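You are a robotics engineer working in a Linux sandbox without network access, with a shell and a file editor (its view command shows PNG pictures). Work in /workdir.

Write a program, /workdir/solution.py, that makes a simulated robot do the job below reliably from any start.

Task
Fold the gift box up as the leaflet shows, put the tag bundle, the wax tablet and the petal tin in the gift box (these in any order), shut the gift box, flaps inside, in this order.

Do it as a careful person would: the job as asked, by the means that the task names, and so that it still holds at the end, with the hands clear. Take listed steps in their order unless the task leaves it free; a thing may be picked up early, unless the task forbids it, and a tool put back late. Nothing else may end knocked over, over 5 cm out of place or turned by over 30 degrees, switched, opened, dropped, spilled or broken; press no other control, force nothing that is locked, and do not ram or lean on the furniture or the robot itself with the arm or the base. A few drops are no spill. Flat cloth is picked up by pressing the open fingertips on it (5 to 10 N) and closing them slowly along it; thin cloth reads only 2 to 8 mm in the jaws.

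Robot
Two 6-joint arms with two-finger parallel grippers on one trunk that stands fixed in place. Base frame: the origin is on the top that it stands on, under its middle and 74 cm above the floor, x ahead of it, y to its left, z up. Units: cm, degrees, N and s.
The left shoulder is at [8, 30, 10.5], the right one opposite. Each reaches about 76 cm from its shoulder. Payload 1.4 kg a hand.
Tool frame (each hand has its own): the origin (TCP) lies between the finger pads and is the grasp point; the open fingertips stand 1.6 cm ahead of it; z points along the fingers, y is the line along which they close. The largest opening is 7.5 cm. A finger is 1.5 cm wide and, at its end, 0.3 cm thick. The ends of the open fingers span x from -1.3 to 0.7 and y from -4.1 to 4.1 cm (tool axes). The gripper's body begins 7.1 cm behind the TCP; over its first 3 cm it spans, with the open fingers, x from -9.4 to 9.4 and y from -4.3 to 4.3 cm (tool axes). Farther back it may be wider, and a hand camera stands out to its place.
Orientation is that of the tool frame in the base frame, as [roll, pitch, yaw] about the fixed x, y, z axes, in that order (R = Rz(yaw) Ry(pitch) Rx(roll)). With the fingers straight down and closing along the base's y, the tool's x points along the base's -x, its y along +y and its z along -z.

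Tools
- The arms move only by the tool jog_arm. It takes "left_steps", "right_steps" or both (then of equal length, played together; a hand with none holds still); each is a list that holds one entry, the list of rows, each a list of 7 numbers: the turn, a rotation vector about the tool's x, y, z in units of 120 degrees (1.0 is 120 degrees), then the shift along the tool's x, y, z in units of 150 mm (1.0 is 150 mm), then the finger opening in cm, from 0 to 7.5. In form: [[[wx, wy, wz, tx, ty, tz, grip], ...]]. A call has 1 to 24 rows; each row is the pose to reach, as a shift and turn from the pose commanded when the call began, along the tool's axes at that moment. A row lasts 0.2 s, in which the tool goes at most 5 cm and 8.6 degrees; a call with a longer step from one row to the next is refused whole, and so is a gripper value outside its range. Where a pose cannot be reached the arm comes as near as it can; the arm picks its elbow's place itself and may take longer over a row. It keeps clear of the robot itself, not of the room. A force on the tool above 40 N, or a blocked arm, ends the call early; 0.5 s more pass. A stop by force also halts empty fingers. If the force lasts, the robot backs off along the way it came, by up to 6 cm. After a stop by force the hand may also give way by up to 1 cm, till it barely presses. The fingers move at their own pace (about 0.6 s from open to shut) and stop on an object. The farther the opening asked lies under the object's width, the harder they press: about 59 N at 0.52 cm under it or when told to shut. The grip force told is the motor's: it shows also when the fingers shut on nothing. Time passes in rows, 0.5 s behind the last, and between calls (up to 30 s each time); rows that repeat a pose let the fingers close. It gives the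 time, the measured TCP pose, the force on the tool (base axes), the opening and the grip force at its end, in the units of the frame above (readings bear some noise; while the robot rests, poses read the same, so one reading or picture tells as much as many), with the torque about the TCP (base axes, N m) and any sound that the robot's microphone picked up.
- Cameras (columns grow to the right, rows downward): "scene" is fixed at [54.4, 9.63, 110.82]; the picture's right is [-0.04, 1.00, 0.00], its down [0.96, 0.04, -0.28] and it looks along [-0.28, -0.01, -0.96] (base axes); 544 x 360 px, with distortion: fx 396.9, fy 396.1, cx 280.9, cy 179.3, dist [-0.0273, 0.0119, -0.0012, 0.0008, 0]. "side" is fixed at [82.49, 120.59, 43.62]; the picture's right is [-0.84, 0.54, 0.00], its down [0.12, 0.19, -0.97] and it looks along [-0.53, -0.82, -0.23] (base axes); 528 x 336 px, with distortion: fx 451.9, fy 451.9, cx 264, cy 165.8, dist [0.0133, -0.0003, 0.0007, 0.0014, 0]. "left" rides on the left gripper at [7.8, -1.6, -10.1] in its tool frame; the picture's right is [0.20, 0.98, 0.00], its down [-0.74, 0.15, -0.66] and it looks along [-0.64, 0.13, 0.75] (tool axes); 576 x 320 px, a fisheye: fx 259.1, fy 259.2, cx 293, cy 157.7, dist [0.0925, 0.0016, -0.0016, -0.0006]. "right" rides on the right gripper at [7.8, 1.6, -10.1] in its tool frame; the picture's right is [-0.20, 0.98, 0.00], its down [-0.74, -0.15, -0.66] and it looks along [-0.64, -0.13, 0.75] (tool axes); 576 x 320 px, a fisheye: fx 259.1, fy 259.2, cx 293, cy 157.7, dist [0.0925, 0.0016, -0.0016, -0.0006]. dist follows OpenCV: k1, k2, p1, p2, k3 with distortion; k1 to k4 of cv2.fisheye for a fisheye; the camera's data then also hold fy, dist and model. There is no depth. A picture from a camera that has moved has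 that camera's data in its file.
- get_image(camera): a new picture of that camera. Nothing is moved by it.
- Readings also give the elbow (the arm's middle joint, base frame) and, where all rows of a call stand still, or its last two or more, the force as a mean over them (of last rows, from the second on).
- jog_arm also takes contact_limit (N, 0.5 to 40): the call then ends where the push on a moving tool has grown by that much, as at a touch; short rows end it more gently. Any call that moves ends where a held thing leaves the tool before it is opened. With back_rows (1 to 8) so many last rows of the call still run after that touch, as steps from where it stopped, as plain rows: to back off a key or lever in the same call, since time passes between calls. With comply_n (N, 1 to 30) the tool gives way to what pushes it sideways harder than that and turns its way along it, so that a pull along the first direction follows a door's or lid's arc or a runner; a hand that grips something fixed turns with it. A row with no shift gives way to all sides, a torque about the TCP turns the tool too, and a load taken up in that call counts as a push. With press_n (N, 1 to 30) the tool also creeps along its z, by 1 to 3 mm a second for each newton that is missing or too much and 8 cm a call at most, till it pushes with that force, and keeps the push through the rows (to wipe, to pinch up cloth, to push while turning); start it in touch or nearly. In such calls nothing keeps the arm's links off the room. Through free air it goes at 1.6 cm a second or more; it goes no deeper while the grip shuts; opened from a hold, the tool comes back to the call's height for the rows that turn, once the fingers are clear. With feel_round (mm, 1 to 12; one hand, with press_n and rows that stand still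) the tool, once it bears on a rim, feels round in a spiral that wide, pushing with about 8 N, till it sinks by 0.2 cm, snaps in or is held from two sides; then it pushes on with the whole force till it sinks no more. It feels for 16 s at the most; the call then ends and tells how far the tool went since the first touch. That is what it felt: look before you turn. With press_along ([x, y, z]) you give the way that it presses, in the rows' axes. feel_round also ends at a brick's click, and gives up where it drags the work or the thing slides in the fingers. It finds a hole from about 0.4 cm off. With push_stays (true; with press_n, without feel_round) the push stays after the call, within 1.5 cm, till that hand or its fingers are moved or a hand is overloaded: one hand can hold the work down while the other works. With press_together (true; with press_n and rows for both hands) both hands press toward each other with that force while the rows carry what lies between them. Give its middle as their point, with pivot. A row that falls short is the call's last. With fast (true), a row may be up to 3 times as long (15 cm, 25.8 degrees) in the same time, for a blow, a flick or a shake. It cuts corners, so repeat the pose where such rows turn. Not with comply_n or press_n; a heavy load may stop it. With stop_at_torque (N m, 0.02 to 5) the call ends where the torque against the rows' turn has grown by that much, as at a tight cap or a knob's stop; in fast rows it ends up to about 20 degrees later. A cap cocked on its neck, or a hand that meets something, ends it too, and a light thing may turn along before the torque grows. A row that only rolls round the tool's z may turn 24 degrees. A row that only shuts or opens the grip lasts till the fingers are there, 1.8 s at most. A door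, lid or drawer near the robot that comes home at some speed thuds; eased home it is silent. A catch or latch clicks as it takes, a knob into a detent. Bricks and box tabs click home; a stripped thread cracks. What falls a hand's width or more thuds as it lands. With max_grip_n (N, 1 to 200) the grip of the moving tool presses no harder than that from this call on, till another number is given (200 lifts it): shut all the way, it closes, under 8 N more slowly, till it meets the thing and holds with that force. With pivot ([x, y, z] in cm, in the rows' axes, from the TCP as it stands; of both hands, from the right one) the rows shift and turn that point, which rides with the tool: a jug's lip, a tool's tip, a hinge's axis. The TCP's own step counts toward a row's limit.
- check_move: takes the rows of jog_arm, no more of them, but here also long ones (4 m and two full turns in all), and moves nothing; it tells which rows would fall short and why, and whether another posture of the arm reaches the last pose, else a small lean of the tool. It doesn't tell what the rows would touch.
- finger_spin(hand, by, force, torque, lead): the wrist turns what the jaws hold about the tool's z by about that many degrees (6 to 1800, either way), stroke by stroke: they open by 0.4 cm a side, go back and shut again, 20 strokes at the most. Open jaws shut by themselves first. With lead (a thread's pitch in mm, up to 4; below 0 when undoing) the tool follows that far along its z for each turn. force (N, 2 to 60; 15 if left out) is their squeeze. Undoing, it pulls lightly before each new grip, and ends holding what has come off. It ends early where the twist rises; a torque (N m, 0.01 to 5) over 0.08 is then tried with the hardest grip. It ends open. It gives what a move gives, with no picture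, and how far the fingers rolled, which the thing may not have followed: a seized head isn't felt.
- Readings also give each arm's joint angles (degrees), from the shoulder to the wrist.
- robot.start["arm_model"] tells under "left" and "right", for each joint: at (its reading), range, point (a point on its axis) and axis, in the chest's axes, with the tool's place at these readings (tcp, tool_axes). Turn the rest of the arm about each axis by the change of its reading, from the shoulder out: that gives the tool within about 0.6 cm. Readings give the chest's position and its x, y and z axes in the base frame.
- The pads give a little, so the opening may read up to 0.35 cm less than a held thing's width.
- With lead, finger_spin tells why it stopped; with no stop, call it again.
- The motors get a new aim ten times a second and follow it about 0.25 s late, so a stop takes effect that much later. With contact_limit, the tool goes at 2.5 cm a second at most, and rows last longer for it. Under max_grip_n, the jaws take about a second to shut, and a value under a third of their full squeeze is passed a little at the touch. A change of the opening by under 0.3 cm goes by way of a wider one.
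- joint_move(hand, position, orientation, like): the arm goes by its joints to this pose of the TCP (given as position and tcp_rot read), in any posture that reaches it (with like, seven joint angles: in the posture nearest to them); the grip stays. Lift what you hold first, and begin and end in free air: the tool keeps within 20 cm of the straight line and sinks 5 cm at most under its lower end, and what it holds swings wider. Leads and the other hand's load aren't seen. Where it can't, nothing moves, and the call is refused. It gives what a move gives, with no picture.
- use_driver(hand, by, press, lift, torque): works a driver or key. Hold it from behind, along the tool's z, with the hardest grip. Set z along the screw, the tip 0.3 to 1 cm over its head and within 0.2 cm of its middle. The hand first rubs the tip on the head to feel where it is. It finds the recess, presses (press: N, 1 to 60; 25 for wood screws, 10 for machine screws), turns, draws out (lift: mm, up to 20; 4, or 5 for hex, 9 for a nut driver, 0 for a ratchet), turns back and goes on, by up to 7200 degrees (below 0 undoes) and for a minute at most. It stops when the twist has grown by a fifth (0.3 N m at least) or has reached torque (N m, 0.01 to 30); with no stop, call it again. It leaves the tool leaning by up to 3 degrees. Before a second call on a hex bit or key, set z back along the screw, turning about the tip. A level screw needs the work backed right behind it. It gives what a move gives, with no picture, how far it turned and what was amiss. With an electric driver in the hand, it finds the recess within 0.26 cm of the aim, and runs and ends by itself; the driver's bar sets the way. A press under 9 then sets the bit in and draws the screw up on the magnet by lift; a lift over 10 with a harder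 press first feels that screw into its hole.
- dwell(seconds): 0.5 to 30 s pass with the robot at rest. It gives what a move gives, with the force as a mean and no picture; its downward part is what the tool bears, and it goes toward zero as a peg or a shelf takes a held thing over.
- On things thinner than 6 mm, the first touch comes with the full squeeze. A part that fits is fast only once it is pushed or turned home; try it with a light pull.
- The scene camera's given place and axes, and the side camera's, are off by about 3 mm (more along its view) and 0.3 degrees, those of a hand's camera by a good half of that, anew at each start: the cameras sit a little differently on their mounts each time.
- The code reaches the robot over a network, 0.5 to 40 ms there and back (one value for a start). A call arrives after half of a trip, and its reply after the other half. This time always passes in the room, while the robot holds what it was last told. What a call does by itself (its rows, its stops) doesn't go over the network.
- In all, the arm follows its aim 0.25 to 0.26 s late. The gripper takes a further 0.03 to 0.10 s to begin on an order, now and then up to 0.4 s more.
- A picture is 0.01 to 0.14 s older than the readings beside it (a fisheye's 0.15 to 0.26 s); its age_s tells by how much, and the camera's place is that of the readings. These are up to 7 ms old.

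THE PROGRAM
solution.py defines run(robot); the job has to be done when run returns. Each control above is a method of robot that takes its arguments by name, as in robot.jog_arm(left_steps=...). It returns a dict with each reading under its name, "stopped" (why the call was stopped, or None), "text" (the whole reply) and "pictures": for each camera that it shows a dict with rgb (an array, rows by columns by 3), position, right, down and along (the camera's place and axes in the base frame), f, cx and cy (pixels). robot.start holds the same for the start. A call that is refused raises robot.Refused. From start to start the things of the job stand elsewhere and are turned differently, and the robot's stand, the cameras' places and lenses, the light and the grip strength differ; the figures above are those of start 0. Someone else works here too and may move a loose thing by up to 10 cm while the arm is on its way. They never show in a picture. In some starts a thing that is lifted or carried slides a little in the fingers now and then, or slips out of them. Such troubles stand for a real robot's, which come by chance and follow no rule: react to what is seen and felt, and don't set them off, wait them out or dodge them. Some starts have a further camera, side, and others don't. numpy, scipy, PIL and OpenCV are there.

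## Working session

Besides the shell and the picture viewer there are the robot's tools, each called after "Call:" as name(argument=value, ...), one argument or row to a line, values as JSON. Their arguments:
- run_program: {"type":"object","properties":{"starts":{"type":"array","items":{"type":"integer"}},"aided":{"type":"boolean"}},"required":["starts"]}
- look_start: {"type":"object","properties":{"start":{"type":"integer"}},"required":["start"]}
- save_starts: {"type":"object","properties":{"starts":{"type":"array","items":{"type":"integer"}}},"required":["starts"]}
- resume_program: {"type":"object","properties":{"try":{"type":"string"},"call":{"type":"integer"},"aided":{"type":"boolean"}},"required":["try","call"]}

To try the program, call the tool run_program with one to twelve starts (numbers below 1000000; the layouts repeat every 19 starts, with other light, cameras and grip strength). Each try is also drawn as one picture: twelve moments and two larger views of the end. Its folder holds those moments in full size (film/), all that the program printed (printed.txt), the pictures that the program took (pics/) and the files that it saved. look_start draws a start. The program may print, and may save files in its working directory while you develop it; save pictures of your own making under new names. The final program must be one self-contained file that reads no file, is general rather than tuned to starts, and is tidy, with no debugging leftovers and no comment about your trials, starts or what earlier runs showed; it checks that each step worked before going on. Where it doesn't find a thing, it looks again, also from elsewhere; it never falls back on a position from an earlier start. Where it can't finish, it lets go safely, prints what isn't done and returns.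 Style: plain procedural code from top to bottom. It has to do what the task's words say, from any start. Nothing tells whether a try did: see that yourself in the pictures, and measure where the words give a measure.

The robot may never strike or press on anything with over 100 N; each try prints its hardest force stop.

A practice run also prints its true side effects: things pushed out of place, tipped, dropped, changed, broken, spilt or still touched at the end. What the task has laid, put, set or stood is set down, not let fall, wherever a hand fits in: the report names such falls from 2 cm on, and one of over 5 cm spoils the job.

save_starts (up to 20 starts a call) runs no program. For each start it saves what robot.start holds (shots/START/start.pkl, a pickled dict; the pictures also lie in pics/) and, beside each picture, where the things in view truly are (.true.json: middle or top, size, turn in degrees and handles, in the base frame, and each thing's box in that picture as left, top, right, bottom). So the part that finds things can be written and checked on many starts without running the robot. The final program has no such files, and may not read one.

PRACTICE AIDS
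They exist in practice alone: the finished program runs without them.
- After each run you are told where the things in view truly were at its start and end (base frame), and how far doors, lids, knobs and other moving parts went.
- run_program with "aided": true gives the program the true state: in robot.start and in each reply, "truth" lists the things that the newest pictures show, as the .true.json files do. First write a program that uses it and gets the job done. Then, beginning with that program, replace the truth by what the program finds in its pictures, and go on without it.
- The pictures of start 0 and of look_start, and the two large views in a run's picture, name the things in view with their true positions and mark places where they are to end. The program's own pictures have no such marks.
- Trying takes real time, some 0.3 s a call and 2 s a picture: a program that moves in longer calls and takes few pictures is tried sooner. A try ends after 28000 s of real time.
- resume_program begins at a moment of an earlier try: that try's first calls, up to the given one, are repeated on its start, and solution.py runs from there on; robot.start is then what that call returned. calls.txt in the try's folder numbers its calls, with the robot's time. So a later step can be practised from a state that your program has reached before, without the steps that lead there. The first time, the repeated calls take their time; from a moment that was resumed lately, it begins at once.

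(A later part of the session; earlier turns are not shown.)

Call:
resume_program(
  try="010_start12",
  call=22,
  aided=true,
)

```text
start 12: the program ran to its end; ended at 182 s after 25 calls; force stops 0; side effects: gift box back is still touched; gift box lid is still touched; picture: runs/011_start12/film.png
truly, at the start (base frame, cm): gift box middle [24.0, 2.7, 0.2], turned 124.0 degrees; tag bundle middle [46.6, -12.0, 0.8], turned -105.0 degrees; gift box inside top [23.8, 2.6, 0.3], turned 124.0 degrees; wax tablet middle [34.7, -14.6, 0.8], turned -45.0 degrees; petal tin middle [-0.7, 21.2, 0.9], turned 75.0 degrees; gift box right front ear middle [24.9, 16.9, 0.2], turned to -0.0 degrees (shut 90.0, open 0.0); gift box inner wall middle [35.1, 10.1, 0.2], turned to -0.0 degrees (shut 90.0, open 0.0); gift box wall top middle [33.1, 8.7, 0.2], turned to -0.0 degrees (shut 90.0, open 0.0); gift box front wall middle [31.0, 7.4, 0.2], turned to -0.0 degrees (shut 90.0, open 0.0); gift box left back ear middle [23.3, -11.3, 0.2], turned to 0.0 degrees (shut 90.0, open 0.0); gift box left side middle [30.2, -6.7, 0.2], turned to 0.0 degrees (shut 90.0, open 0.0); gift box left front ear middle [37.4, -1.9, 0.2], turned to -0.0 degrees (shut 90.0, open 0.0); gift box left lid wing middle [15.8, -15.0, 0.2], turned to 0.0 degrees (shut 90.0, open 0.0); gift box right side middle [17.7, 12.1, 0.2], turned to 0.0 degrees (shut 90.0, open 0.0); gift box back wall middle [17.0, -1.9, 0.2], turned to -0.0 degrees (shut 90.0, open 0.0); gift box right back ear middle [10.8, 7.5, 0.2], turned to 0.0 degrees (shut 90.0, open 0.0)
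truly, at the end (base frame, cm): gift box middle [24.0, 2.6, 0.2], turned 123.0 degrees; tag bundle middle [46.6, -12.0, 0.8], turned -105.0 degrees; gift box inside top [23.8, 2.5, 0.3], turned 123.0 degrees; wax tablet middle [34.7, -14.6, 0.8], turned -45.0 degrees; petal tin middle [-0.7, 21.2, 0.9], turned 75.0 degrees; gift box back wall middle [17.0, -2.1, 0.2], turned to 0.2 degrees (shut 90.0, open 0.0); gift box inner wall middle [29.7, 6.4, 7.3], turned to 1.3 degrees (shut 90.0, open 0.0); gift box left back ear middle [23.2, -11.5, 0.2], turned to 1.4 degrees (shut 90.0, open 0.0); gift box wall top middle [29.6, 6.3, 4.8], turned to 1.4 degrees (shut 90.0, open 0.0); gift box lid middle [10.4, -6.4, 0.2], turned to 0.3 degrees (shut 90.0, open 0.0); gift box front wall middle [29.4, 6.1, 2.4], turned to 83.8 degrees (shut 90.0, open 0.0); gift box left lid wing middle [15.8, -15.1, 0.2], turned to 0.1 degrees (shut 90.0, open 0.0); gift box left side middle [30.2, -6.9, 0.2], turned to 0.1 degrees (shut 90.0, open 0.0); gift box right front ear middle [25.0, 16.8, 0.2], turned to -0.0 degrees (shut 90.0, open 0.0); gift box left front ear middle [37.4, -2.1, 0.2], turned to -0.0 degrees (shut 90.0, open 0.0); gift box right back ear middle [10.8, 7.4, 0.2], turned to 1.3 degrees (shut 90.0, open 0.0)
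truly, parts that move: gift box right front ear turns from 90 (shut) to 0 (open) degrees: -0 at the start, -0 to -0 on the way, -0 at the end; gift box inner wall turns from 90 (shut) to 0 (open) degrees: -0 at the start, -0 to 9.4 on the way, 1.3 at the end; gift box wall top turns from 90 (shut) to 0 (open) degrees: -0 at the start, -0 to 10.9 on the way, 1.4 at the end; gift box front wall turns from 90 (shut) to 0 (open) degrees: -0 at the start, -0 to 143.4 on the way, 83.8 at the end; gift box left back ear turns from 90 (shut) to 0 (open) degrees: 0 at the start, 0 to 1.5 on the way, 1.4 at the end; gift box left side turns from 90 (shut) to 0 (open) degrees: 0 at the start, 0 to 0.1 on the way, 0.1 at the end; gift box left front ear turns from 90 (shut) to 0 (open) degrees: -0 at the start, -0 to -0 on the way, -0 at the end; gift box left lid wing turns from 90 (shut) to 0 (open) degrees: 0 at the start, 0 to 0.1 on the way, 0.1 at the end
[25] hold: box(-0.1 0.2 0.1) | r tip(-8.8 -4.1 -0.1) d(-0.9 0.1 -0.5) F(2 2 23)
[28] up: box(-0.1 0.1 -0.1) BE+=1 BE-=1 FW=61 WT=11 IW=9 | l tip(10.0 1.3 10.2) d(1.2 -0.0 0.8) F(8 4 5)
[29] off: box(-0.1 0.1 -0.1) FW=27 WT=1 IW=1
(array([ 20.65,  50.18,  51.47,  98.42,  60.71, -37.87]), np.float64(-10.423547745694748)) (array([ 37.92,  32.03,  90.87,  67.59,  55.47, -18.79]), np.float64(20.410267105782395))
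[32] 10 4: box(-0.1 0.1 -0.1) FW=47 WT=4 IW=4 | l tip(11.4 -0.3 3.9) d(1.3 -0.2 -0.1) F(6 -3 1)
[33] 7 5: box(-0.1 0.1 -0.2) FW=68 | l tip(8.2 -0.1 4.7) d(1.1 -0.0 -0.3) F(8 -4 2)
[34] 5 5: box(-0.1 0.1 -0.2) FW=94 WT=3 IW=2 | l tip(6.1 -0.1 4.9) d(1.0 -0.0 -0.0) F(6 -4 2)
[35] 3.5 4: box(-0.1 0.1 -0.2) FW=122 | l tip(3.9 -0.2 4.2) d(0.3 -0.1 0.3) F(5 -5 3)
[36] 2.5 3: box(-0.1 0.1 -0.2) FW=139 | l tip(2.8 -0.2 3.3) d(0.2 -0.1 0.3) F(4 -4 2)
[37] 2.2 2: box(-0.1 0.1 -0.2) FW=142 | l tip(2.5 -0.2 2.9) d(0.2 -0.1 1.0) F(5 -1 9)
[38] 2 1.2: box(-0.1 0.1 -0.2) WT=6 | l tip(2.4 -0.3 2.8) d(0.3 -0.2 1.7) F(8 -2 14)
[39] 2 0.6: box(-0.1 0.1 -0.2) FW=143 | l tip(2.4 -0.2 2.8) d(0.3 -0.1 2.2) F(7 -2 16)
[41] off: box(-0.1 0.1 -0.1) BE+=1 BE-=1 FW=79 WT=2 IW=2
[42] 30s: box(-0.1 0.1 -0.1) BE+=1 BE-=1 FW=79 WT=1 IW=1
[43] again: box(-0.1 0.1 -0.2) BE-=1 FW=142 WT=1 IW=1 | l tip(2.8 -0.5 2.7) d(0.7 -0.4 2.1) F(10 -1 16)
[44] 30s: box(-0.2 0.0 -0.2) BE-=1 FW=142 WT=2 IW=1 | l tip(2.8 -0.4 2.7) d(0.7 -0.4 2.1) F(9 0 16)
[45] off: box(-0.2 0.0 -0.1) BE+=1 BE-=2 FW=84 WT=2 IW=1
[46] 30s: box(-0.2 0.0 -0.1) BE+=1 BE-=1 FW=84 WT=1 IW=1
```

```bash
cd /workdir && ls -la . src dev runs && cat src/a_geom.py src/b_arm.py
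```

```text
.:
total 72
drwxr-xr-x 10 agent agent  4096 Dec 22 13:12 .
drwxr-xr-x 22 root  root   4096 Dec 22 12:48 ..
drwxr-xr-x  2 agent agent  4096 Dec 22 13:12 __pycache__
drwxr-xr-x  2 agent agent  4096 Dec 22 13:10 dev
drwxr-xr-x  2 agent agent  4096 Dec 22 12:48 pics
drwxr-xr-x 13 agent agent  4096 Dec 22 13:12 runs
drwxr-xr-x 21 agent agent  4096 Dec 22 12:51 shots
-rw-r--r--  1 agent agent 32458 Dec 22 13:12 solution.py
drwxr-xr-x  2 agent agent  4096 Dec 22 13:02 src
drwxr-xr-x  3 agent agent  4096 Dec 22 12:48 start0
drwxr-xr-x  2 agent agent  4096 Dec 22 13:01 v

dev:
total 107064
drwxr-xr-x  2 agent agent     4096 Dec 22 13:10 .
drwxr-xr-x 10 agent agent     4096 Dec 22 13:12 ..
-rw-r--r--  1 agent agent     2507 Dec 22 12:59 ba.py
-rw-r--r--  1 agent agent     1169 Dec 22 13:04 begin.py
-rw-r--r--  1 agent agent     6094 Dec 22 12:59 box.py
-rw-r--r--  1 agent agent 36442528 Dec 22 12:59 cal.pkl
-rw-r--r--  1 agent agent 36549280 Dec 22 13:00 cal2.pkl
-rw-r--r--  1 agent agent 36551551 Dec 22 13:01 cal3.pkl
-rw-r--r--  1 agent agent      808 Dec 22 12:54 cam.py
-rw-r--r--  1 agent agent      635 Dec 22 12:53 e1.py
-rw-r--r--  1 agent agent     1324 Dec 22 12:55 e2.py
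-rw-r--r--  1 agent agent      802 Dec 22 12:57 e3.py
-rw-r--r--  1 agent agent     1760 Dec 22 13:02 e4.py
-rw-r--r--  1 agent agent      994 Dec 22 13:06 e5.py
-rw-r--r--  1 agent agent     1532 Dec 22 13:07 e6.py
-rw-r--r--  1 agent agent     1467 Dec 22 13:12 e7.py
-rw-r--r--  1 agent agent     6794 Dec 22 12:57 lib0.py
-rwxr-xr-x  1 agent agent      641 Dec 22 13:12 mk.sh
-rw-r--r--  1 agent agent      870 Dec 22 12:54 mont.py
-rw-r--r--  1 agent agent      906 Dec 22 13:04 off.py
-rw-r--r--  1 agent agent     1700 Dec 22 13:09 t.py

runs:
total 52
drwxr-xr-x 13 agent agent 4096 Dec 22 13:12 .
drwxr-xr-x 10 agent agent 4096 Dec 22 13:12 ..
drwxr-xr-x  4 agent agent 4096 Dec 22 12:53 002_start0
drwxr-xr-x  4 agent agent 4096 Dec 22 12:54 003_start6
drwxr-xr-x  4 agent agent 4096 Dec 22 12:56 004_start7
drwxr-xr-x  4 agent agent 4096 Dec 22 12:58 005_start0
drwxr-xr-x  4 agent agent 4096 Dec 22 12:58 005_start12
drwxr-xr-x  4 agent agent 4096 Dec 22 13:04 006_start0
drwxr-xr-x  4 agent agent 4096 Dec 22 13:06 007_start0
drwxr-xr-x  4 agent agent 4096 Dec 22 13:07 008_start0
drwxr-xr-x  4 agent agent 4096 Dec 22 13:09 009_start12
drwxr-xr-x  4 agent agent 4096 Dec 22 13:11 010_start12
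drwxr-xr-x  4 agent agent 4096 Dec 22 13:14 011_start12

src:
total 36
drwxr-xr-x  2 agent agent  4096 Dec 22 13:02 .
drwxr-xr-x 10 agent agent  4096 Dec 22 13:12 ..
-rw-r--r--  1 agent agent  2048 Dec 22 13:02 a_geom.py
-rw-r--r--  1 agent agent  7848 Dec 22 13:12 b_arm.py
-rw-r--r--  1 agent agent 11866 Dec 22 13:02 c_see.py
-rw-r--r--  1 agent agent  3056 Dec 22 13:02 dbg.py
import cv2
import numpy as np
from scipy.spatial.transform import Rotation

HANDS = ("left", "right")
SIDE = {"left": 1, "right": -1}
OTHER = {"left": "right", "right": "left"}
UP = np.array([0.0, 0.0, 1.0])

WORLD = {}  # the robot, its last readings, the box's pose and its folds
ARM = {}    # for each hand: its geometry, its calibration and what it was last told


# ---------------------------------------------------------------- geometry

def unit(v):
    v = np.asarray(v, float)
    return v / np.linalg.norm(v)


def pose(R, p):
    T = np.eye(4)
    T[:3, :3] = R
    T[:3, 3] = p
    return T


def shifted(p):
    return pose(np.eye(3), p)


def turn(axis, degrees):
    return cv2.Rodrigues(unit(axis) * np.radians(degrees))[0]


def about(point, axis, degrees):
    R = turn(axis, degrees)
    return pose(R, point - R @ np.asarray(point, float))


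def nudge(x):
    """A small motion: three shifts in cm, three turns in degrees."""
    return pose(cv2.Rodrigues(np.radians(x[3:6]))[0], x[:3])


def on_table(x, y, yaw):
    return pose(turn(UP, yaw), [x, y, 0])


def yaw_of(T):
    return np.degrees(np.arctan2(T[1, 0], T[0, 0]))


def inverse(T):
    return pose(T[:3, :3].T, -T[:3, :3].T @ T[:3, 3])


def apply(T, points):
    return np.asarray(points, float) @ T[:3, :3].T + T[:3, 3]


def rotvec(R):
    return Rotation.from_matrix(R).as_rotvec(degrees=True)


def between(A, B):
    D = inverse(A) @ B
    return np.r_[D[:3, 3], rotvec(D[:3, :3])]


def blend(A, B, t):
    return A @ nudge(between(A, B) * t)


def heading(azimuth, dip=0.0):
    a, d = np.radians([azimuth, dip])
    return np.array([np.cos(a) * np.cos(d), np.sin(a) * np.cos(d), -np.sin(d)])


def facing(z, x):
    """The orientation whose z is z and whose x is as near x as can be."""
    z = unit(z)
    x = unit(x - z * (z @ x))
    return np.column_stack([x, np.cross(z, x), z])


def placed(R, at, point):
    """The pose of orientation R that has its own `point` at `at`."""
    return pose(R, np.asarray(at, float) - R @ np.asarray(point, float))


# ---------------------------------------------------------------- the arms

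JOINTS = [0, 1, 3, 4, 5, 6]
STIFFNESS = np.radians([80, 80, 80, 10, 10, 10])         # N m per degree of lag
FRICTION = np.array([0.42, 0.9, 0.9, 0.75, 0.62, 0.58])  # degrees that a joint trails its aim
DRAG = np.array([0, 0, 0, 0.7, 0, 0])                    # rows that it trails the others
SAG = np.array([0, 0.08, 0.28, 0.15, 0.15, 0])           # degrees per N m, unseen by the motors
TIP = np.array([-0.1, 0.0, 1.6])


def set_up_arm(hand, start):
    model = start["arm_model"][hand]
    chest = np.array(start["chest position"])
    ARM[hand] = arm = {
        "points": np.array(model["point"])[JOINTS] + chest,
        "axes": np.array([unit(model["axis"][j]) for j in JOINTS]),
        "home": np.array(model["at"])[JOINTS],
        "range": np.array(model["range"])[JOINTS],
        "tool": pose(Rotation.from_matrix(np.array(model["tool_axes"]).T).as_matrix(), model["tcp"] + chest),
        "errors": np.zeros(15),
        "push": np.zeros(3),
        "lead": np.zeros(6),
        "grip": 7.5,
        "told": read_pose(hand),
    }
    arm["mount"] = inverse(read_pose(hand)) @ given_camera(start["pictures"][hand])
    arm["home load"] = weight_load(hand, arm["home"])
    arm["aim"] = read_joints(hand)
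    set_errors(hand, np.zeros(15))


def chain(hand, q):
    """Tool pose, joint points and joint axes of the ideal arm."""
    arm = ARM[hand]
    T, points, axes = np.eye(4), [], []
    for point, axis, angle in zip(arm["points"], arm["axes"], np.radians(q - arm["home"])):
        points.append(T[:3, :3] @ point + T[:3, 3])
        axes.append(T[:3, :3] @ axis)
        R = cv2.Rodrigues(axis * angle)[0]
        T = T @ pose(R, point - R @ point)
    return T @ arm["tool"], np.array(points), np.array(axes)


def solve_chain(hand, T, q=None):
    """Joint angles of the ideal arm for T, and their least distance to a stop (negative: out of reach)."""
    arm = ARM[hand]
    if q is None:
        wrist = apply(T, [-4.4, 0, -17]) - arm["points"][0]
        q = [np.degrees(np.arctan2(wrist[1], wrist[0])) * arm["axes"][0][2], 10, 110, 40, 90, 0]
    q = np.array(q, float)
    for _ in range(30):
        F, points, axes = chain(hand, q)
        miss = np.r_[T[:3, 3] - F[:3, 3], 20 * np.radians(rotvec(T[:3, :3] @ F[:3, :3].T))]
        if np.linalg.norm(miss) < 0.01:
            return q, min((q - arm["range"][:, 0]).min(), (arm["range"][:, 1] - q).min())
        J = np.r_[np.cross(axes, F[:3, 3] - points).T, 20 * axes.T]
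        step = np.degrees(J.T @ np.linalg.solve(J @ J.T + 0.1 * np.eye(6), miss))
        q += step * min(1, 25 / np.abs(step).max())
    return q, -99.0


def weight_load(hand, q):
    """Torque of the arm's own weight on each joint, N m."""
    F, p, axes = chain(hand, q)
    centres = np.array([p[0], (p[1] + p[2]) / 2, (p[2] + p[3]) / 2, (p[3] + p[4]) / 2, p[5], apply(F, [-4, 0, -9])])
    masses = np.array([0, 1.5, 1.0, 0.45, 0.4, 0.7])
    moments = np.array([masses[j:] @ (centres[j:] - p[j]) for j in range(6)])
    return 0.0981 * (moments[:, 0] * axes[:, 1] - moments[:, 1] * axes[:, 0])


def set_errors(hand, errors):
    """errors: six joint offsets, the tool's shift in the home posture, and the camera's slip on its mount."""
    arm = ARM[hand]
    arm["errors"] = errors
    arm["shift"] = arm["tool"][:3, 3] - chain(hand, arm["home"] + errors[:6])[0][:3, 3] + errors[6:9]


def unseen(hand, q):
    arm = ARM[hand]
    return arm["errors"][:6] + SAG * (weight_load(hand, q) - arm["home load"])


def true_pose(hand, q):
    """Where the tool truly is when the motors read q."""
    return shifted(ARM[hand]["shift"]) @ chain(hand, q + unseen(hand, q))[0]


def joints_for(hand, T, near=None):
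    """What the motors must read for the tool to be truly at T, and their distance to a stop."""
    arm = ARM[hand]
    q, room = solve_chain(hand, shifted(-arm["shift"]) @ T, near)
    q = q - unseen(hand, q)
    if room > -99:
        room = min((q - arm["range"][:, 0]).min(), (arm["range"][:, 1] - q).min())
    return q, room


def read_pose(hand):
    readings = WORLD["readings"]
    R = Rotation.from_euler("xyz", readings[hand + "_tcp_rot"], degrees=True).as_matrix()
    return pose(R, readings[hand + "_position"])


def read_joints(hand):
    return solve_chain(hand, read_pose(hand), np.array(WORLD["readings"][hand + "_joint angles"])[JOINTS])[0]


def where(hand):
    return true_pose(hand, read_joints(hand))


def aimed(hand):
    return true_pose(hand, ARM[hand]["aim"])


def note(reply):
    WORLD["readings"].update(reply)
    return reply


def play(rows, grips=None, pushes=None, **options):
    """Run rows of joint angles, leading each joint by its friction and by the lag that gives the wanted push."""
    told = {}
    for hand, qs in rows.items():
        arm = ARM[hand]
        arm["grip"] = (grips or {}).get(hand, arm["grip"])
        old, new = arm["push"], np.array((pushes or {}).get(hand, arm["push"]), float)
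        last, lead, told[hand] = read_joints(hand), arm["lead"], []
            lead = np.clip(lead + 6 * (q - last), -FRICTION, FRICTION)
            F, points, axes = chain(hand, q)
            push = old + (new - old) * min(1, (k + 1) / min(3, len(qs)))
            lag = np.cross(axes, apply(F, TIP) - points) @ push / 100 / STIFFNESS
            told[hand].append(chain(hand, q + lead + lag + DRAG * (qs[min(k + 1, len(qs) - 1)] - q))[0])
            last = q
        arm.update(aim=last, lead=lead, push=new)
    for first in range(0, len(told[hand]), 24):
        steps = {}
        for hand in rows:
            moves = [between(ARM[hand]["told"], T) for T in told[hand][first:first + 24]]
            steps[hand + "_steps"] = [[np.r_[m[3:] / 120, m[:3] / 15, ARM[hand]["grip"]].tolist() for m in moves]]
            ARM[hand]["told"] = told[hand][first:first + 24][-1]
        reply = note(WORLD["robot"].jog_arm(**steps, **options))
        if reply["stopped"]:
            for hand in rows:
                ARM[hand].update(told=read_pose(hand), aim=read_joints(hand), lead=np.zeros(6), push=np.zeros(3))
            return False
    return True


def move(paths, step=2.0, spin=5.0, rest=0, **options):
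    """Move hands in straight lines through poses; `step` cm and `spin` degrees a row at most."""
    paths = {hand: [aimed(hand)] + (path if isinstance(path, list) else [path]) for hand, path in paths.items()}
    rows = {hand: [ARM[hand]["aim"]] for hand in paths}
    for k in range(1, len(next(iter(paths.values())))):
        gaps = [between(path[k - 1], path[k]) for path in paths.values()]
        count = max(int(max(np.linalg.norm(g[:3]) / step, np.linalg.norm(g[3:]) / spin) + 0.99) for g in gaps) or 1
        for hand, path in paths.items():
            for i in range(count):
                q, room = joints_for(hand, blend(path[k - 1], path[k], (i + 1) / count), rows[hand][-1])
                if room < 1:
                    raise RuntimeError("the %s arm cannot reach a pose" % hand)
                rows[hand].append(q)
    return play({hand: qs[1:] + qs[-1:] * rest for hand, qs in rows.items()}, **options)


def swing(goals, rest=1, **options):
    """Move hands by their joints to the given joint angles."""
    count = 1
    for hand, q in goals.items():
        poses = [chain(hand, x)[0] for x in np.linspace(ARM[hand]["aim"], q, 9)]
        gaps = np.array([between(a, b) for a, b in zip(poses, poses[1:])])
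        count = max(count, 8 * np.linalg.norm(gaps[:, :3], axis=1).max() / 3.0, 8 * np.linalg.norm(gaps[:, 3:], axis=1).max() / 5.5)
    ts = np.r_[0.4, np.arange(1, int(count) + 1), int(count) + 0.6, [int(count) + 1] * (rest + 1)] / (int(count) + 1)
    return play({hand: [ARM[hand]["aim"] * (1 - t) + q * t for t in ts] for hand, q in goals.items()}, **options)
```

```bash
cd /workdir && cat src/c_see.py src/dbg.py dev/begin.py dev/mk.sh dev/off.py dev/mont.py
```

```text
# ---------------------------------------------------------------- the box and the cameras

# The box's frame: origin under the middle of its floor, x to the front wall, y to the left side, z up.
CARD = 0.3
FRONT, FLANK, HEIGHT = 6.25, 9.15, 4.3


def mirrored(half):
    return half + [(x, -y) for x, y in half[::-1]]


def cut_pattern():
    """For each panel: its parent, a point and the direction of its crease, and its outline when flat."""
    panels = {
        "floor": (None, (0, 0), (1, 0), mirrored([(FRONT, FLANK), (-FRONT, FLANK)])),
        "front": ("floor", (FRONT, 0), (0, -1), mirrored([(10.55, 9.3), (FRONT, 9.3)])),
        "top": ("front", (10.55, 0), (0, -1), mirrored([(11.25, 8.85), (10.55, 8.85)])),
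        "inner": ("top", (11.25, 0), (0, -1),
                  mirrored([(15.22, 3.4), (15.5, 3.6), (15.5, 6.5), (15.22, 6.7), (15.22, 8.65), (11.25, 8.85)])),
        "back": ("floor", (-FRONT, 0), (0, 1), mirrored([(-FRONT, 9.3), (-10.55, 9.3)])),
        "lid": ("back", (-10.55, 0), (0, 1), mirrored([(-10.55, 8.7), (-22.1, 8.7)])),
        "flap": ("lid", (-22.1, 0), (0, 1), mirrored([(-22.1, 8.1), (-25.48, 7.0)])),
    }
    for s in (1, -1):
        for name, parent, point, axis, outline in (
            ("side", "floor", (0, FLANK * s), (s, 0), [(5.9, FLANK), (5.9, 13.45), (-5.9, 13.45), (-5.9, FLANK)]),
            ("front ear", ("side", s), (5.9, 0), (0, -1), [(11.4, 9.6), (11.4, 12.2), (9.5, 13.2), (5.9, 13.2), (5.9, 9.6)]),
            ("back ear", ("side", s), (-5.9, 0), (0, 1), [(-5.9, 9.6), (-5.9, 13.2), (-9, 13.2), (-10.8, 12.2), (-10.8, 9.6)]),
            ("wing", "lid", (0, 8.7 * s), (s, 0),
             [(-11.1, 8.7), (-11.8, 10.1), (-13.3, 11.35), (-15.2, 12.08), (-20.1, 12.08), (-21.25, 8.7)]),
        ):
            panels[name, s] = (parent, point, axis, [(x, y * s) for x, y in outline])
    return panels


PANELS = cut_pattern()


def panel_poses(folds):
    poses = {None: np.eye(4)}
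    for name, (parent, point, axis, _) in PANELS.items():
        poses[name] = poses[parent] @ about([*point, CARD / 2], [*axis, 0], folds.get(name, 0))
    return poses


def panel_rim(outline, spacing=0.35):
    """Points round a flat panel, on its lower and then on its upper face."""
    outline = np.array(outline, float)
    ring = np.vstack([np.linspace(a, b, max(1, int(np.linalg.norm(b - a) / spacing)), endpoint=False)
                      for a, b in zip(outline, np.roll(outline, -1, 0))])
    return np.array([np.c_[ring, np.full(len(ring), z)] for z in (0, CARD)])


RIMS = {name: panel_rim(panel[3]) for name, panel in PANELS.items()}


def box_rings(box, folds):
    poses = panel_poses(folds)
    return [ring for name in PANELS for ring in apply(box @ poses[name], RIMS[name])]


def given_camera(picture):
    R = np.column_stack([picture["right"], picture["down"], picture["along"]])
    return pose(Rotation.from_matrix(R).as_matrix(), picture["position"])


def camera_pose(picture):
    name = picture["camera"]
    if name in HANDS:
        return true_pose(name, picture["joints"]) @ ARM[name]["mount"] @ nudge(ARM[name]["errors"][9:])
    return given_camera(picture) @ nudge(WORLD["slip"][name])


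def project(picture, camera, points):
    c = (np.asarray(points, float) - camera[:3, 3]) @ camera[:3, :3]
    k = picture.get("dist", np.zeros(5))
    if picture.get("model") == "fisheye":
        r = np.hypot(c[..., 0], c[..., 1]) + 1e-9
        t = np.arctan2(r, c[..., 2])
        t2 = np.minimum(t * t, 2.5)
        scale = t * (1 + t2 * (k[0] + t2 * (k[1] + t2 * (k[2] + t2 * k[3])))) / r
        x, y = c[..., 0] * scale, c[..., 1] * scale
    else:
        a, b = c[..., 0] / c[..., 2], c[..., 1] / c[..., 2]
        r2 = np.minimum(a * a + b * b, 2.0)
        scale = 1 + r2 * (k[0] + r2 * (k[1] + r2 * k[4]))
        x = a * scale + 2 * k[2] * a * b + k[3] * (r2 + 2 * a * a)
        y = b * scale + k[2] * (r2 + 2 * b * b) + 2 * k[3] * a * b
    return np.stack([picture["f"] * x + picture["cx"], picture.get("fy", picture["f"]) * y + picture["cy"]], -1)


def sample(image, pixels):
    pixels = pixels.astype(np.float32)
    return cv2.remap(image, pixels[..., 0], pixels[..., 1], cv2.INTER_LINEAR, borderMode=cv2.BORDER_CONSTANT)


def develop(picture, camera):
    """Add to a picture what the measurements need: how green each pixel is, and the arm's posture."""
    smooth = cv2.GaussianBlur(picture["rgb"].astype(np.float32), (0, 0), 0.7)
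    green = (smooth[..., 1] - smooth[..., 0]) / (smooth[..., 1] + smooth[..., 0] + 12)
    level = np.median(green[green > 0.12]) if (green > 0.12).any() else 1.0
    picture = dict(picture, camera=camera, smooth=smooth, green=np.clip(green / level, 0, 1).astype(np.float32))
    if camera in HANDS:
        tool = given_camera(picture) @ inverse(ARM[camera]["mount"])
        picture["joints"] = solve_chain(camera, tool, read_joints(camera))[0]
    return picture


def look(camera):
    return develop(note(WORLD["robot"].get_image(camera=camera))["pictures"][camera], camera)


def silhouette(picture, camera, rings):
    """Which rim points lie on the box's outline in this picture, where, and the outline's normals there."""
    rows, columns = picture["green"].shape
    drawn = [project(picture, camera, ring) for ring in rings]
    mask = np.zeros((2 * rows, 2 * columns), np.uint8)
    for ring in drawn + [(a + b) / 2 for a, b in zip(drawn[::2], drawn[1::2])]:
        cv2.fillPoly(mask, [np.round(ring * 16).astype(np.int32)], 255, shift=3)
    pixels = np.vstack(drawn)
    along = np.vstack([np.roll(ring, -1, 0) - ring for ring in drawn])
    normals = along[:, ::-1] * [1, -1] / (np.linalg.norm(along, axis=1, keepdims=True) + 1e-9)
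    inside = sample(mask, 2 * (pixels[:, None] + np.array([-2.5, -0.9, 0.9, 2.5])[:, None] * normals[:, None])) > 127
    outward = (inside == [True, True, False, False]).all(1)
    inward = (inside == [False, False, True, True]).all(1)
    normals[inward] *= -1
    keep = (outward | inward) & (pixels > 6).all(1) & (pixels < [columns - 7, rows - 7]).all(1)
    return np.flatnonzero(keep), pixels[keep], normals[keep]


def find_edges(picture, camera, rings, reach):
    """Look across the expected outline, `reach` pixels each way, for the step from green to something lighter."""
    index, pixels, normals = silhouette(picture, camera, rings)
    if len(index) == 0:
        return index, pixels, normals
    offsets = np.arange(-reach - 3, reach + 3.01, 0.5)
    lines = pixels[:, None] + offsets[:, None] * normals[:, None]
    green, colour, offsets = sample(picture["green"], lines), sample(picture["smooth"], lines), offsets[6:-6]
    contrast = np.linalg.norm(colour[:, 7:-5] - colour[:, 5:-7], axis=2)
    is_edge = (green[:, :-12] - green[:, 12:] > 0.5) & (colour[:, 12:].sum(2) > colour[:, :-12].sum(2))
    score = is_edge * contrast * np.exp(-0.5 * (offsets / reach) ** 2)
    best, each = np.clip(score.argmax(1), 1, len(offsets) - 2), np.arange(len(index))
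    a, b, c = contrast[each, best - 1], contrast[each, best], contrast[each, best + 1]
    offset = offsets[best] + 0.5 * np.clip(0.5 * (a - c) / np.minimum(a - 2 * b + c, -1e-3), -1, 1)
    found = score.max(1) > 6
    return index[found], (pixels + offset[:, None] * normals)[found], normals[found]


def fit_outline(pictures, adopt, guess, prior, spread, reaches):
    """Tune values till the box's outline lies on its edges in the pictures. adopt(values) gives the box's rings."""
    values = np.array(guess, float)

    def misses(x):
        points = np.vstack(adopt(x))
        return np.concatenate([((project(picture, camera_pose(picture), points[index]) - pixels) * normals).sum(1)
                               for picture, (index, pixels, normals) in zip(pictures, edges)])

    for reach in reaches:
        rings = adopt(values)
        edges = [find_edges(p, camera_pose(p), rings, reach if p["camera"] in HANDS else max(2, reach // 3)) for p in pictures]
        miss = misses(values)
        J = np.array([(misses(values + 0.01 * e) - miss) / 0.01 for e in np.eye(len(values))]).T
        change = np.zeros(len(values))
        for _ in range(5):
            weight = 0.25 / (1 + ((miss + J @ change) / (reach / 4)) ** 2) ** 2 * (3 / reach) ** 2
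            H = J.T @ (J * weight[:, None]) + np.diag(spread ** -2.0)
            change = -np.linalg.solve(H, J.T @ (weight * miss) + (values - prior) / spread ** 2)
        values += change
    adopt(values)
    return values, np.sqrt(np.diag(np.linalg.inv(H))), int((np.abs(miss + J @ change) < 1.2).sum())


def blank_template(scale):
    """The flat blank from above, `scale` pixels a cm: 1 on the card, -1 in a band round it. Its origin is at the middle."""
    size = int(32 * scale)
    card = np.zeros((2 * size + 1, 2 * size + 1), np.uint8)
    for panel in PANELS.values():
        cv2.fillPoly(card, [np.round((np.array(panel[3]) * scale + size) * 16).astype(np.int32)], 1, shift=4)
    band = cv2.distanceTransform(1 - card, cv2.DIST_L2, 3) < 3 * scale
    return (2.0 * card - band).astype(np.float32), size


def evidence(picture):
    """1 where the picture shows card, -1 where it shows something else, 0 where a dark hand may hide either."""
    light = picture["smooth"].sum(2)
    is_card = picture["green"] > 0.5
    lighter = light > (np.median(light[is_card]) if is_card.any() else 0)
    return np.where(is_card, 1.0, -1.0 * lighter).astype(np.float32)


def search_blank(picture):
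    """Place and heading of the flat blank in a picture from above, and how well it matches."""
    x, y = np.meshgrid(np.arange(-32, 80, 0.5), np.arange(-70, 70, 0.5))
    above = sample(evidence(picture), project(picture, camera_pose(picture), np.stack([x, y, 0 * x + CARD], -1)))
    template, size = blank_template(2)
    best = (-np.inf, None)
    for yaw in range(-180, 180, 3):
        turned = cv2.warpAffine(template, cv2.getRotationMatrix2D((size, size), -yaw, 1), template.shape)
        _, score, _, (i, j) = cv2.minMaxLoc(cv2.matchTemplate(above, turned, cv2.TM_CCORR))
        if score > best[0]:
            best = (score, np.array([x[0, i + size], y[j + size, 0], yaw]))
    return best[1], best[0] / np.abs(template).sum()


def rough_wrist_offsets(hand, pictures):
    """The wrist's offsets that lay the blank best over its area in the pictures."""
    template, size = blank_template(1)
    j, i = np.nonzero(template)
    points, signs = apply(WORLD["box"], np.c_[i - size, j - size, 0 * i + CARD]), template[j, i]
    maps = [cv2.GaussianBlur(evidence(p), (0, 0), 4) for p in pictures]

    def overlap(offsets):
        set_errors(hand, np.r_[0, 0, 0, offsets, np.zeros(9)])
        seen = [sample(m, project(p, camera_pose(p), points)[None])[0] for p, m in zip(pictures, maps)]
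        return sum(s @ signs / (np.abs(s).sum() + 1) for s in seen)

    best = np.zeros(3)
    for stride in (4, 4, 2, 2, 1, 1, 0.5):
        best = max((best + stride * (np.array(d) - 1) for d in np.ndindex(3, 3, 3)), key=overlap)
    return np.r_[0, 0, 0, best, np.zeros(9)]


ERROR_SPREAD = np.r_[0.4, 0.4, 0.4, 4, 2, 4, [0.35] * 3, [0.15] * 6]


def fit_calibration(pictures):
    """Find both arms' errors, the scene camera's slip and the blank's pose from pictures of the flat blank."""
    def adopt(x):
        set_errors("left", x[:15])
        set_errors("right", x[15:30])
        WORLD["slip"]["scene"] = x[30:36]
        WORLD["box"] = on_table(*x[36:])
        return box_rings(WORLD["box"], {})

    place = np.r_[WORLD["box"][:2, 3], yaw_of(WORLD["box"])]
    rough = [rough_wrist_offsets(hand, [p for p in pictures if p["camera"] == hand]) for hand in HANDS]
    spread = np.r_[ERROR_SPREAD, ERROR_SPREAD, 0.3, 0.3, 0.6, [0.3] * 3, 3, 3, 5]
    return fit_outline(pictures, adopt, np.r_[rough[0], rough[1], np.zeros(6), place], np.r_[np.zeros(36), place],
                       spread, (24, 16, 12, 8, 5, 3, 3))


import pickle, time, os
np.set_printoptions(precision=2, suppress=True, linewidth=170)
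LOG=[]
def note(reply):
    WORLD["readings"].update(reply)
    LOG.append({"n":len(LOG)+1+WORLD.get("n0",0),"r":reply,"arm":{h:dict(ARM[h]) for h in ARM},"world":{k:(dict(v) if isinstance(v,dict) else v) for k,v in WORLD.items() if k not in("robot","readings")}})
    extra=[l for l in reply["text"].split("\n") if not l.startswith(("time","left_","right_","chest","left joints","right joints","stops so far","taken","every row"))]
    if extra: print("   [%d]"%LOG[-1]["n"],extra)
    return reply
SHORT = {"right front ear": "FE+", "left front ear": "FE-", "right back ear": "BE+", "left back ear": "BE-", "right side": "S+", "left side": "S-", "front wall": "FW", "wall top": "WT", "inner wall": "IW", "back wall": "BW", "lid": "LID", "lid flap": "FLAP", "right lid wing": "W+", "left lid wing": "W-"}
PIV={'back wall':(-6.25,0),'front wall':(6.25,0),'left side':(0,-9.15),'right side':(0,9.15)}
def true_box(truth=None):
    t={x['name']:x for x in (truth or WORLD["readings"].get("truth",[]))}; a=[];b=[]
    for n,p in PIV.items():
        if 'gift box '+n in t: a.append(complex(*p)); b.append(complex(*t['gift box '+n]['pivot'][:2]))
    if len(a)<2:
        if 'gift box' in t: return on_table(*t['gift box']['centre'][:2],t['gift box']['yaw']-90)
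        return WORLD["box"]
    a=np.array(a);b=np.array(b); r=np.sum((b-b.mean())*np.conj(a-a.mean())); r/=abs(r); c=b.mean()-r*a.mean()
    return on_table(c.real,c.imag,np.degrees(np.angle(r)))
TOLD={}
def tell(label,*hands,full=False):
    t={x["name"]:x for x in WORLD["readings"].get("truth",[])}
    B=true_box(); D=inverse(WORLD["box"])@B
    out="[%d] %s:"%(len(LOG)+WORLD.get("n0",0),label)
    if max(abs(D[0,3]),abs(D[1,3]),abs(yaw_of(D))/6)>0.12: out+=" box(%.1f %.1f %.1f)"%(D[0,3],D[1,3],yaw_of(D))
    if "gift box" in t and t["gift box"]["tilt"]: out+=" tilt%g"%t["gift box"]["tilt"]
    for n,s in SHORT.items():
        if "gift box "+n in t:
            a=t["gift box "+n]["now"]
            if abs(a-(0 if full else TOLD.get(s,0)))>0.9: out+=" %s=%.0f"%(s,a); TOLD[s]=a
    for h in hands:
        f=lambda v:"(%s)"%" ".join("%.1f"%x for x in v)
        p=apply(inverse(B)@where(h),TIP)
        out+=" | %s tip%s d%s F%s"%(h[0],f(p),f(p-apply(inverse(B)@aimed(h),TIP)),"(%.0f %.0f %.0f)"%tuple(B[:3,:3].T@WORLD["readings"][h+"_wrist_force"]))
        if 0.05<WORLD["readings"][h+"_width"]<7.3: out+=" w%.2f"%WORLD["readings"][h+"_width"]
    print(out)
def save_state(name):
    pickle.dump({"arm":ARM,"world":{k:v for k,v in WORLD.items() if k not in("robot","readings")},"n":len(LOG)+WORLD.get("n0",0)},open("state_%s.pkl"%name,"wb"))
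    print("STATE",name,"at call",len(LOG)+WORLD.get("n0",0))
def load_state(robot,blob):
    import base64
    d=pickle.loads(base64.b64decode(blob))
    ARM.update(d["arm"]); WORLD.update(d["world"]); WORLD.update(robot=robot,readings=dict(robot.start),n0=d["n"])
def dump(robot):
    pickle.dump({"log":LOG,"start":robot.start},open("log.pkl","wb"))
def begin(robot):
    WORLD.update(robot=robot, readings=dict(robot.start), slip={"scene": np.zeros(6), "side": np.zeros(6)}, folds={})
    for hand in HANDS:
        set_up_arm(hand, robot.start)
    scene = develop(robot.start["pictures"]["scene"], "scene")
    place, match = search_blank(scene)
    WORLD["box"] = on_table(*place)
    tell("blank %.2f" % match)
    pictures = [scene]
    for hand in HANDS:
        s = SIDE[hand]
        for az, dip, cam, at in ((-90, 90, 130, (6, 10, 9)), (-90, 55, 170, (2, 10, 8)), (-90, 90, 170, (-1, 2, 9)), (-90, 85, 90, (0, 3, 10)), (-150, 60, 60, (4, 4, 8)), (-90, 70, 20, (6, 6, 8))):
            T = WORLD["box"] @ placed(facing(heading(az * s, dip), heading(cam * s)), np.array(at) * [1, s, 1], TIP)
            q, room = joints_for(hand, T)
            if room < 5: print("skip", room); continue
            swing({hand: q}, rest=2)
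            pictures.append(look(hand))
        swing({hand: ARM[hand]["home"]})
    t=time.time()
    x, sd, good = fit_calibration(pictures)
    print("cal %.1fs"%(time.time()-t), good, x[:9], x[15:24])
    tell("cal")

def run(robot):
    try: main(robot)
    finally: dump(robot)

#!/bin/bash
# mk.sh experiment [run call]  -> solution.py (dev build); run+call embed the program state for resume_program
cd /workdir
cat src/[a-m]_*.py src/dbg.py dev/begin.py dev/$1.py > solution.py
if [ -n "$2" ]; then python3 - $2 $3 >> solution.py <<'PY'
import pickle,sys,glob,base64
L=pickle.load(open(sorted(glob.glob('runs/%s'%sys.argv[1]) or glob.glob('runs/%s*'%sys.argv[1]))[-1]+'/log.pkl','rb'))['log']
e=[e for e in L if e['n']==int(sys.argv[2])][0]
print("BLOB='%s'"%base64.b64encode(pickle.dumps({k:e[k] for k in ('arm','world','n')})).decode())
PY
else echo "BLOB=None" >> solution.py; fi
python3 -m py_compile solution.py
# offline helpers: exec the sources, load runs
import glob,pickle,json,os,sys
for f in ['a_geom','b_arm','c_see']+[os.path.basename(x)[:-3] for x in sorted(glob.glob('/workdir/src/[d-m]_*.py'))]+['dbg']:
    exec(compile(open('/workdir/src/%s.py'%f).read(),f,'exec'))
def load(run):
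    d=sorted(glob.glob('/workdir/runs/%s'%run) or glob.glob('/workdir/runs/%s*'%run))[-1]
    return pickle.load(open(d+'/log.pkl','rb'))
def replay(run):
    D=load(run); WORLD['readings']=dict(D['start'])
    for e in D['log']:
        WORLD['readings'].update(e['r']); ARM.update(e['arm']); WORLD.update(e['world'])
        yield e
def tile(ims,cols,f='/workdir/v/a.png'):
    h=max(i.shape[0] for i in ims);w=max(i.shape[1] for i in ims)
    W=np.zeros((h*((len(ims)+cols-1)//cols),w*cols,3),np.uint8)
    for k,i in enumerate(ims): W[h*(k//cols):,w*(k%cols):][:i.shape[0],:i.shape[1]]=i
    cv2.imwrite(f,W[...,::-1])
import sys,glob,os
from PIL import Image, ImageDraw
# usage: mont.py run_prefix pattern cols scale [first last]
run=sorted(glob.glob('/workdir/runs/%s*'%sys.argv[1]))[-1]
pats=sys.argv[2].split(','); cols=int(sys.argv[3]); sc=float(sys.argv[4])
fs=sorted(set(f for p in pats for f in glob.glob(run+'/pics/*%s*.png'%p)))
if len(sys.argv)>5: fs=[f for f in fs if int(sys.argv[5])<=int(os.path.basename(f)[:3])<=int(sys.argv[6])]
ims=[Image.open(f).convert('RGB') for f in fs]
w=int(max(i.width for i in ims)*sc);h=int(max(i.height for i in ims)*sc)
W=Image.new('RGB',(w*cols,h*((len(ims)+cols-1)//cols)))
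for k,(f,i) in enumerate(zip(fs,ims)):
    i=i.resize((int(i.width*sc),int(i.height*sc)),Image.LANCZOS); ImageDraw.Draw(i).text((3,3),os.path.basename(f)[:-4],fill=(255,255,0))
    W.paste(i,(w*(k%cols),h*(k//cols)))
W.save('/workdir/v/a.png'); print(len(fs),W.size)
```

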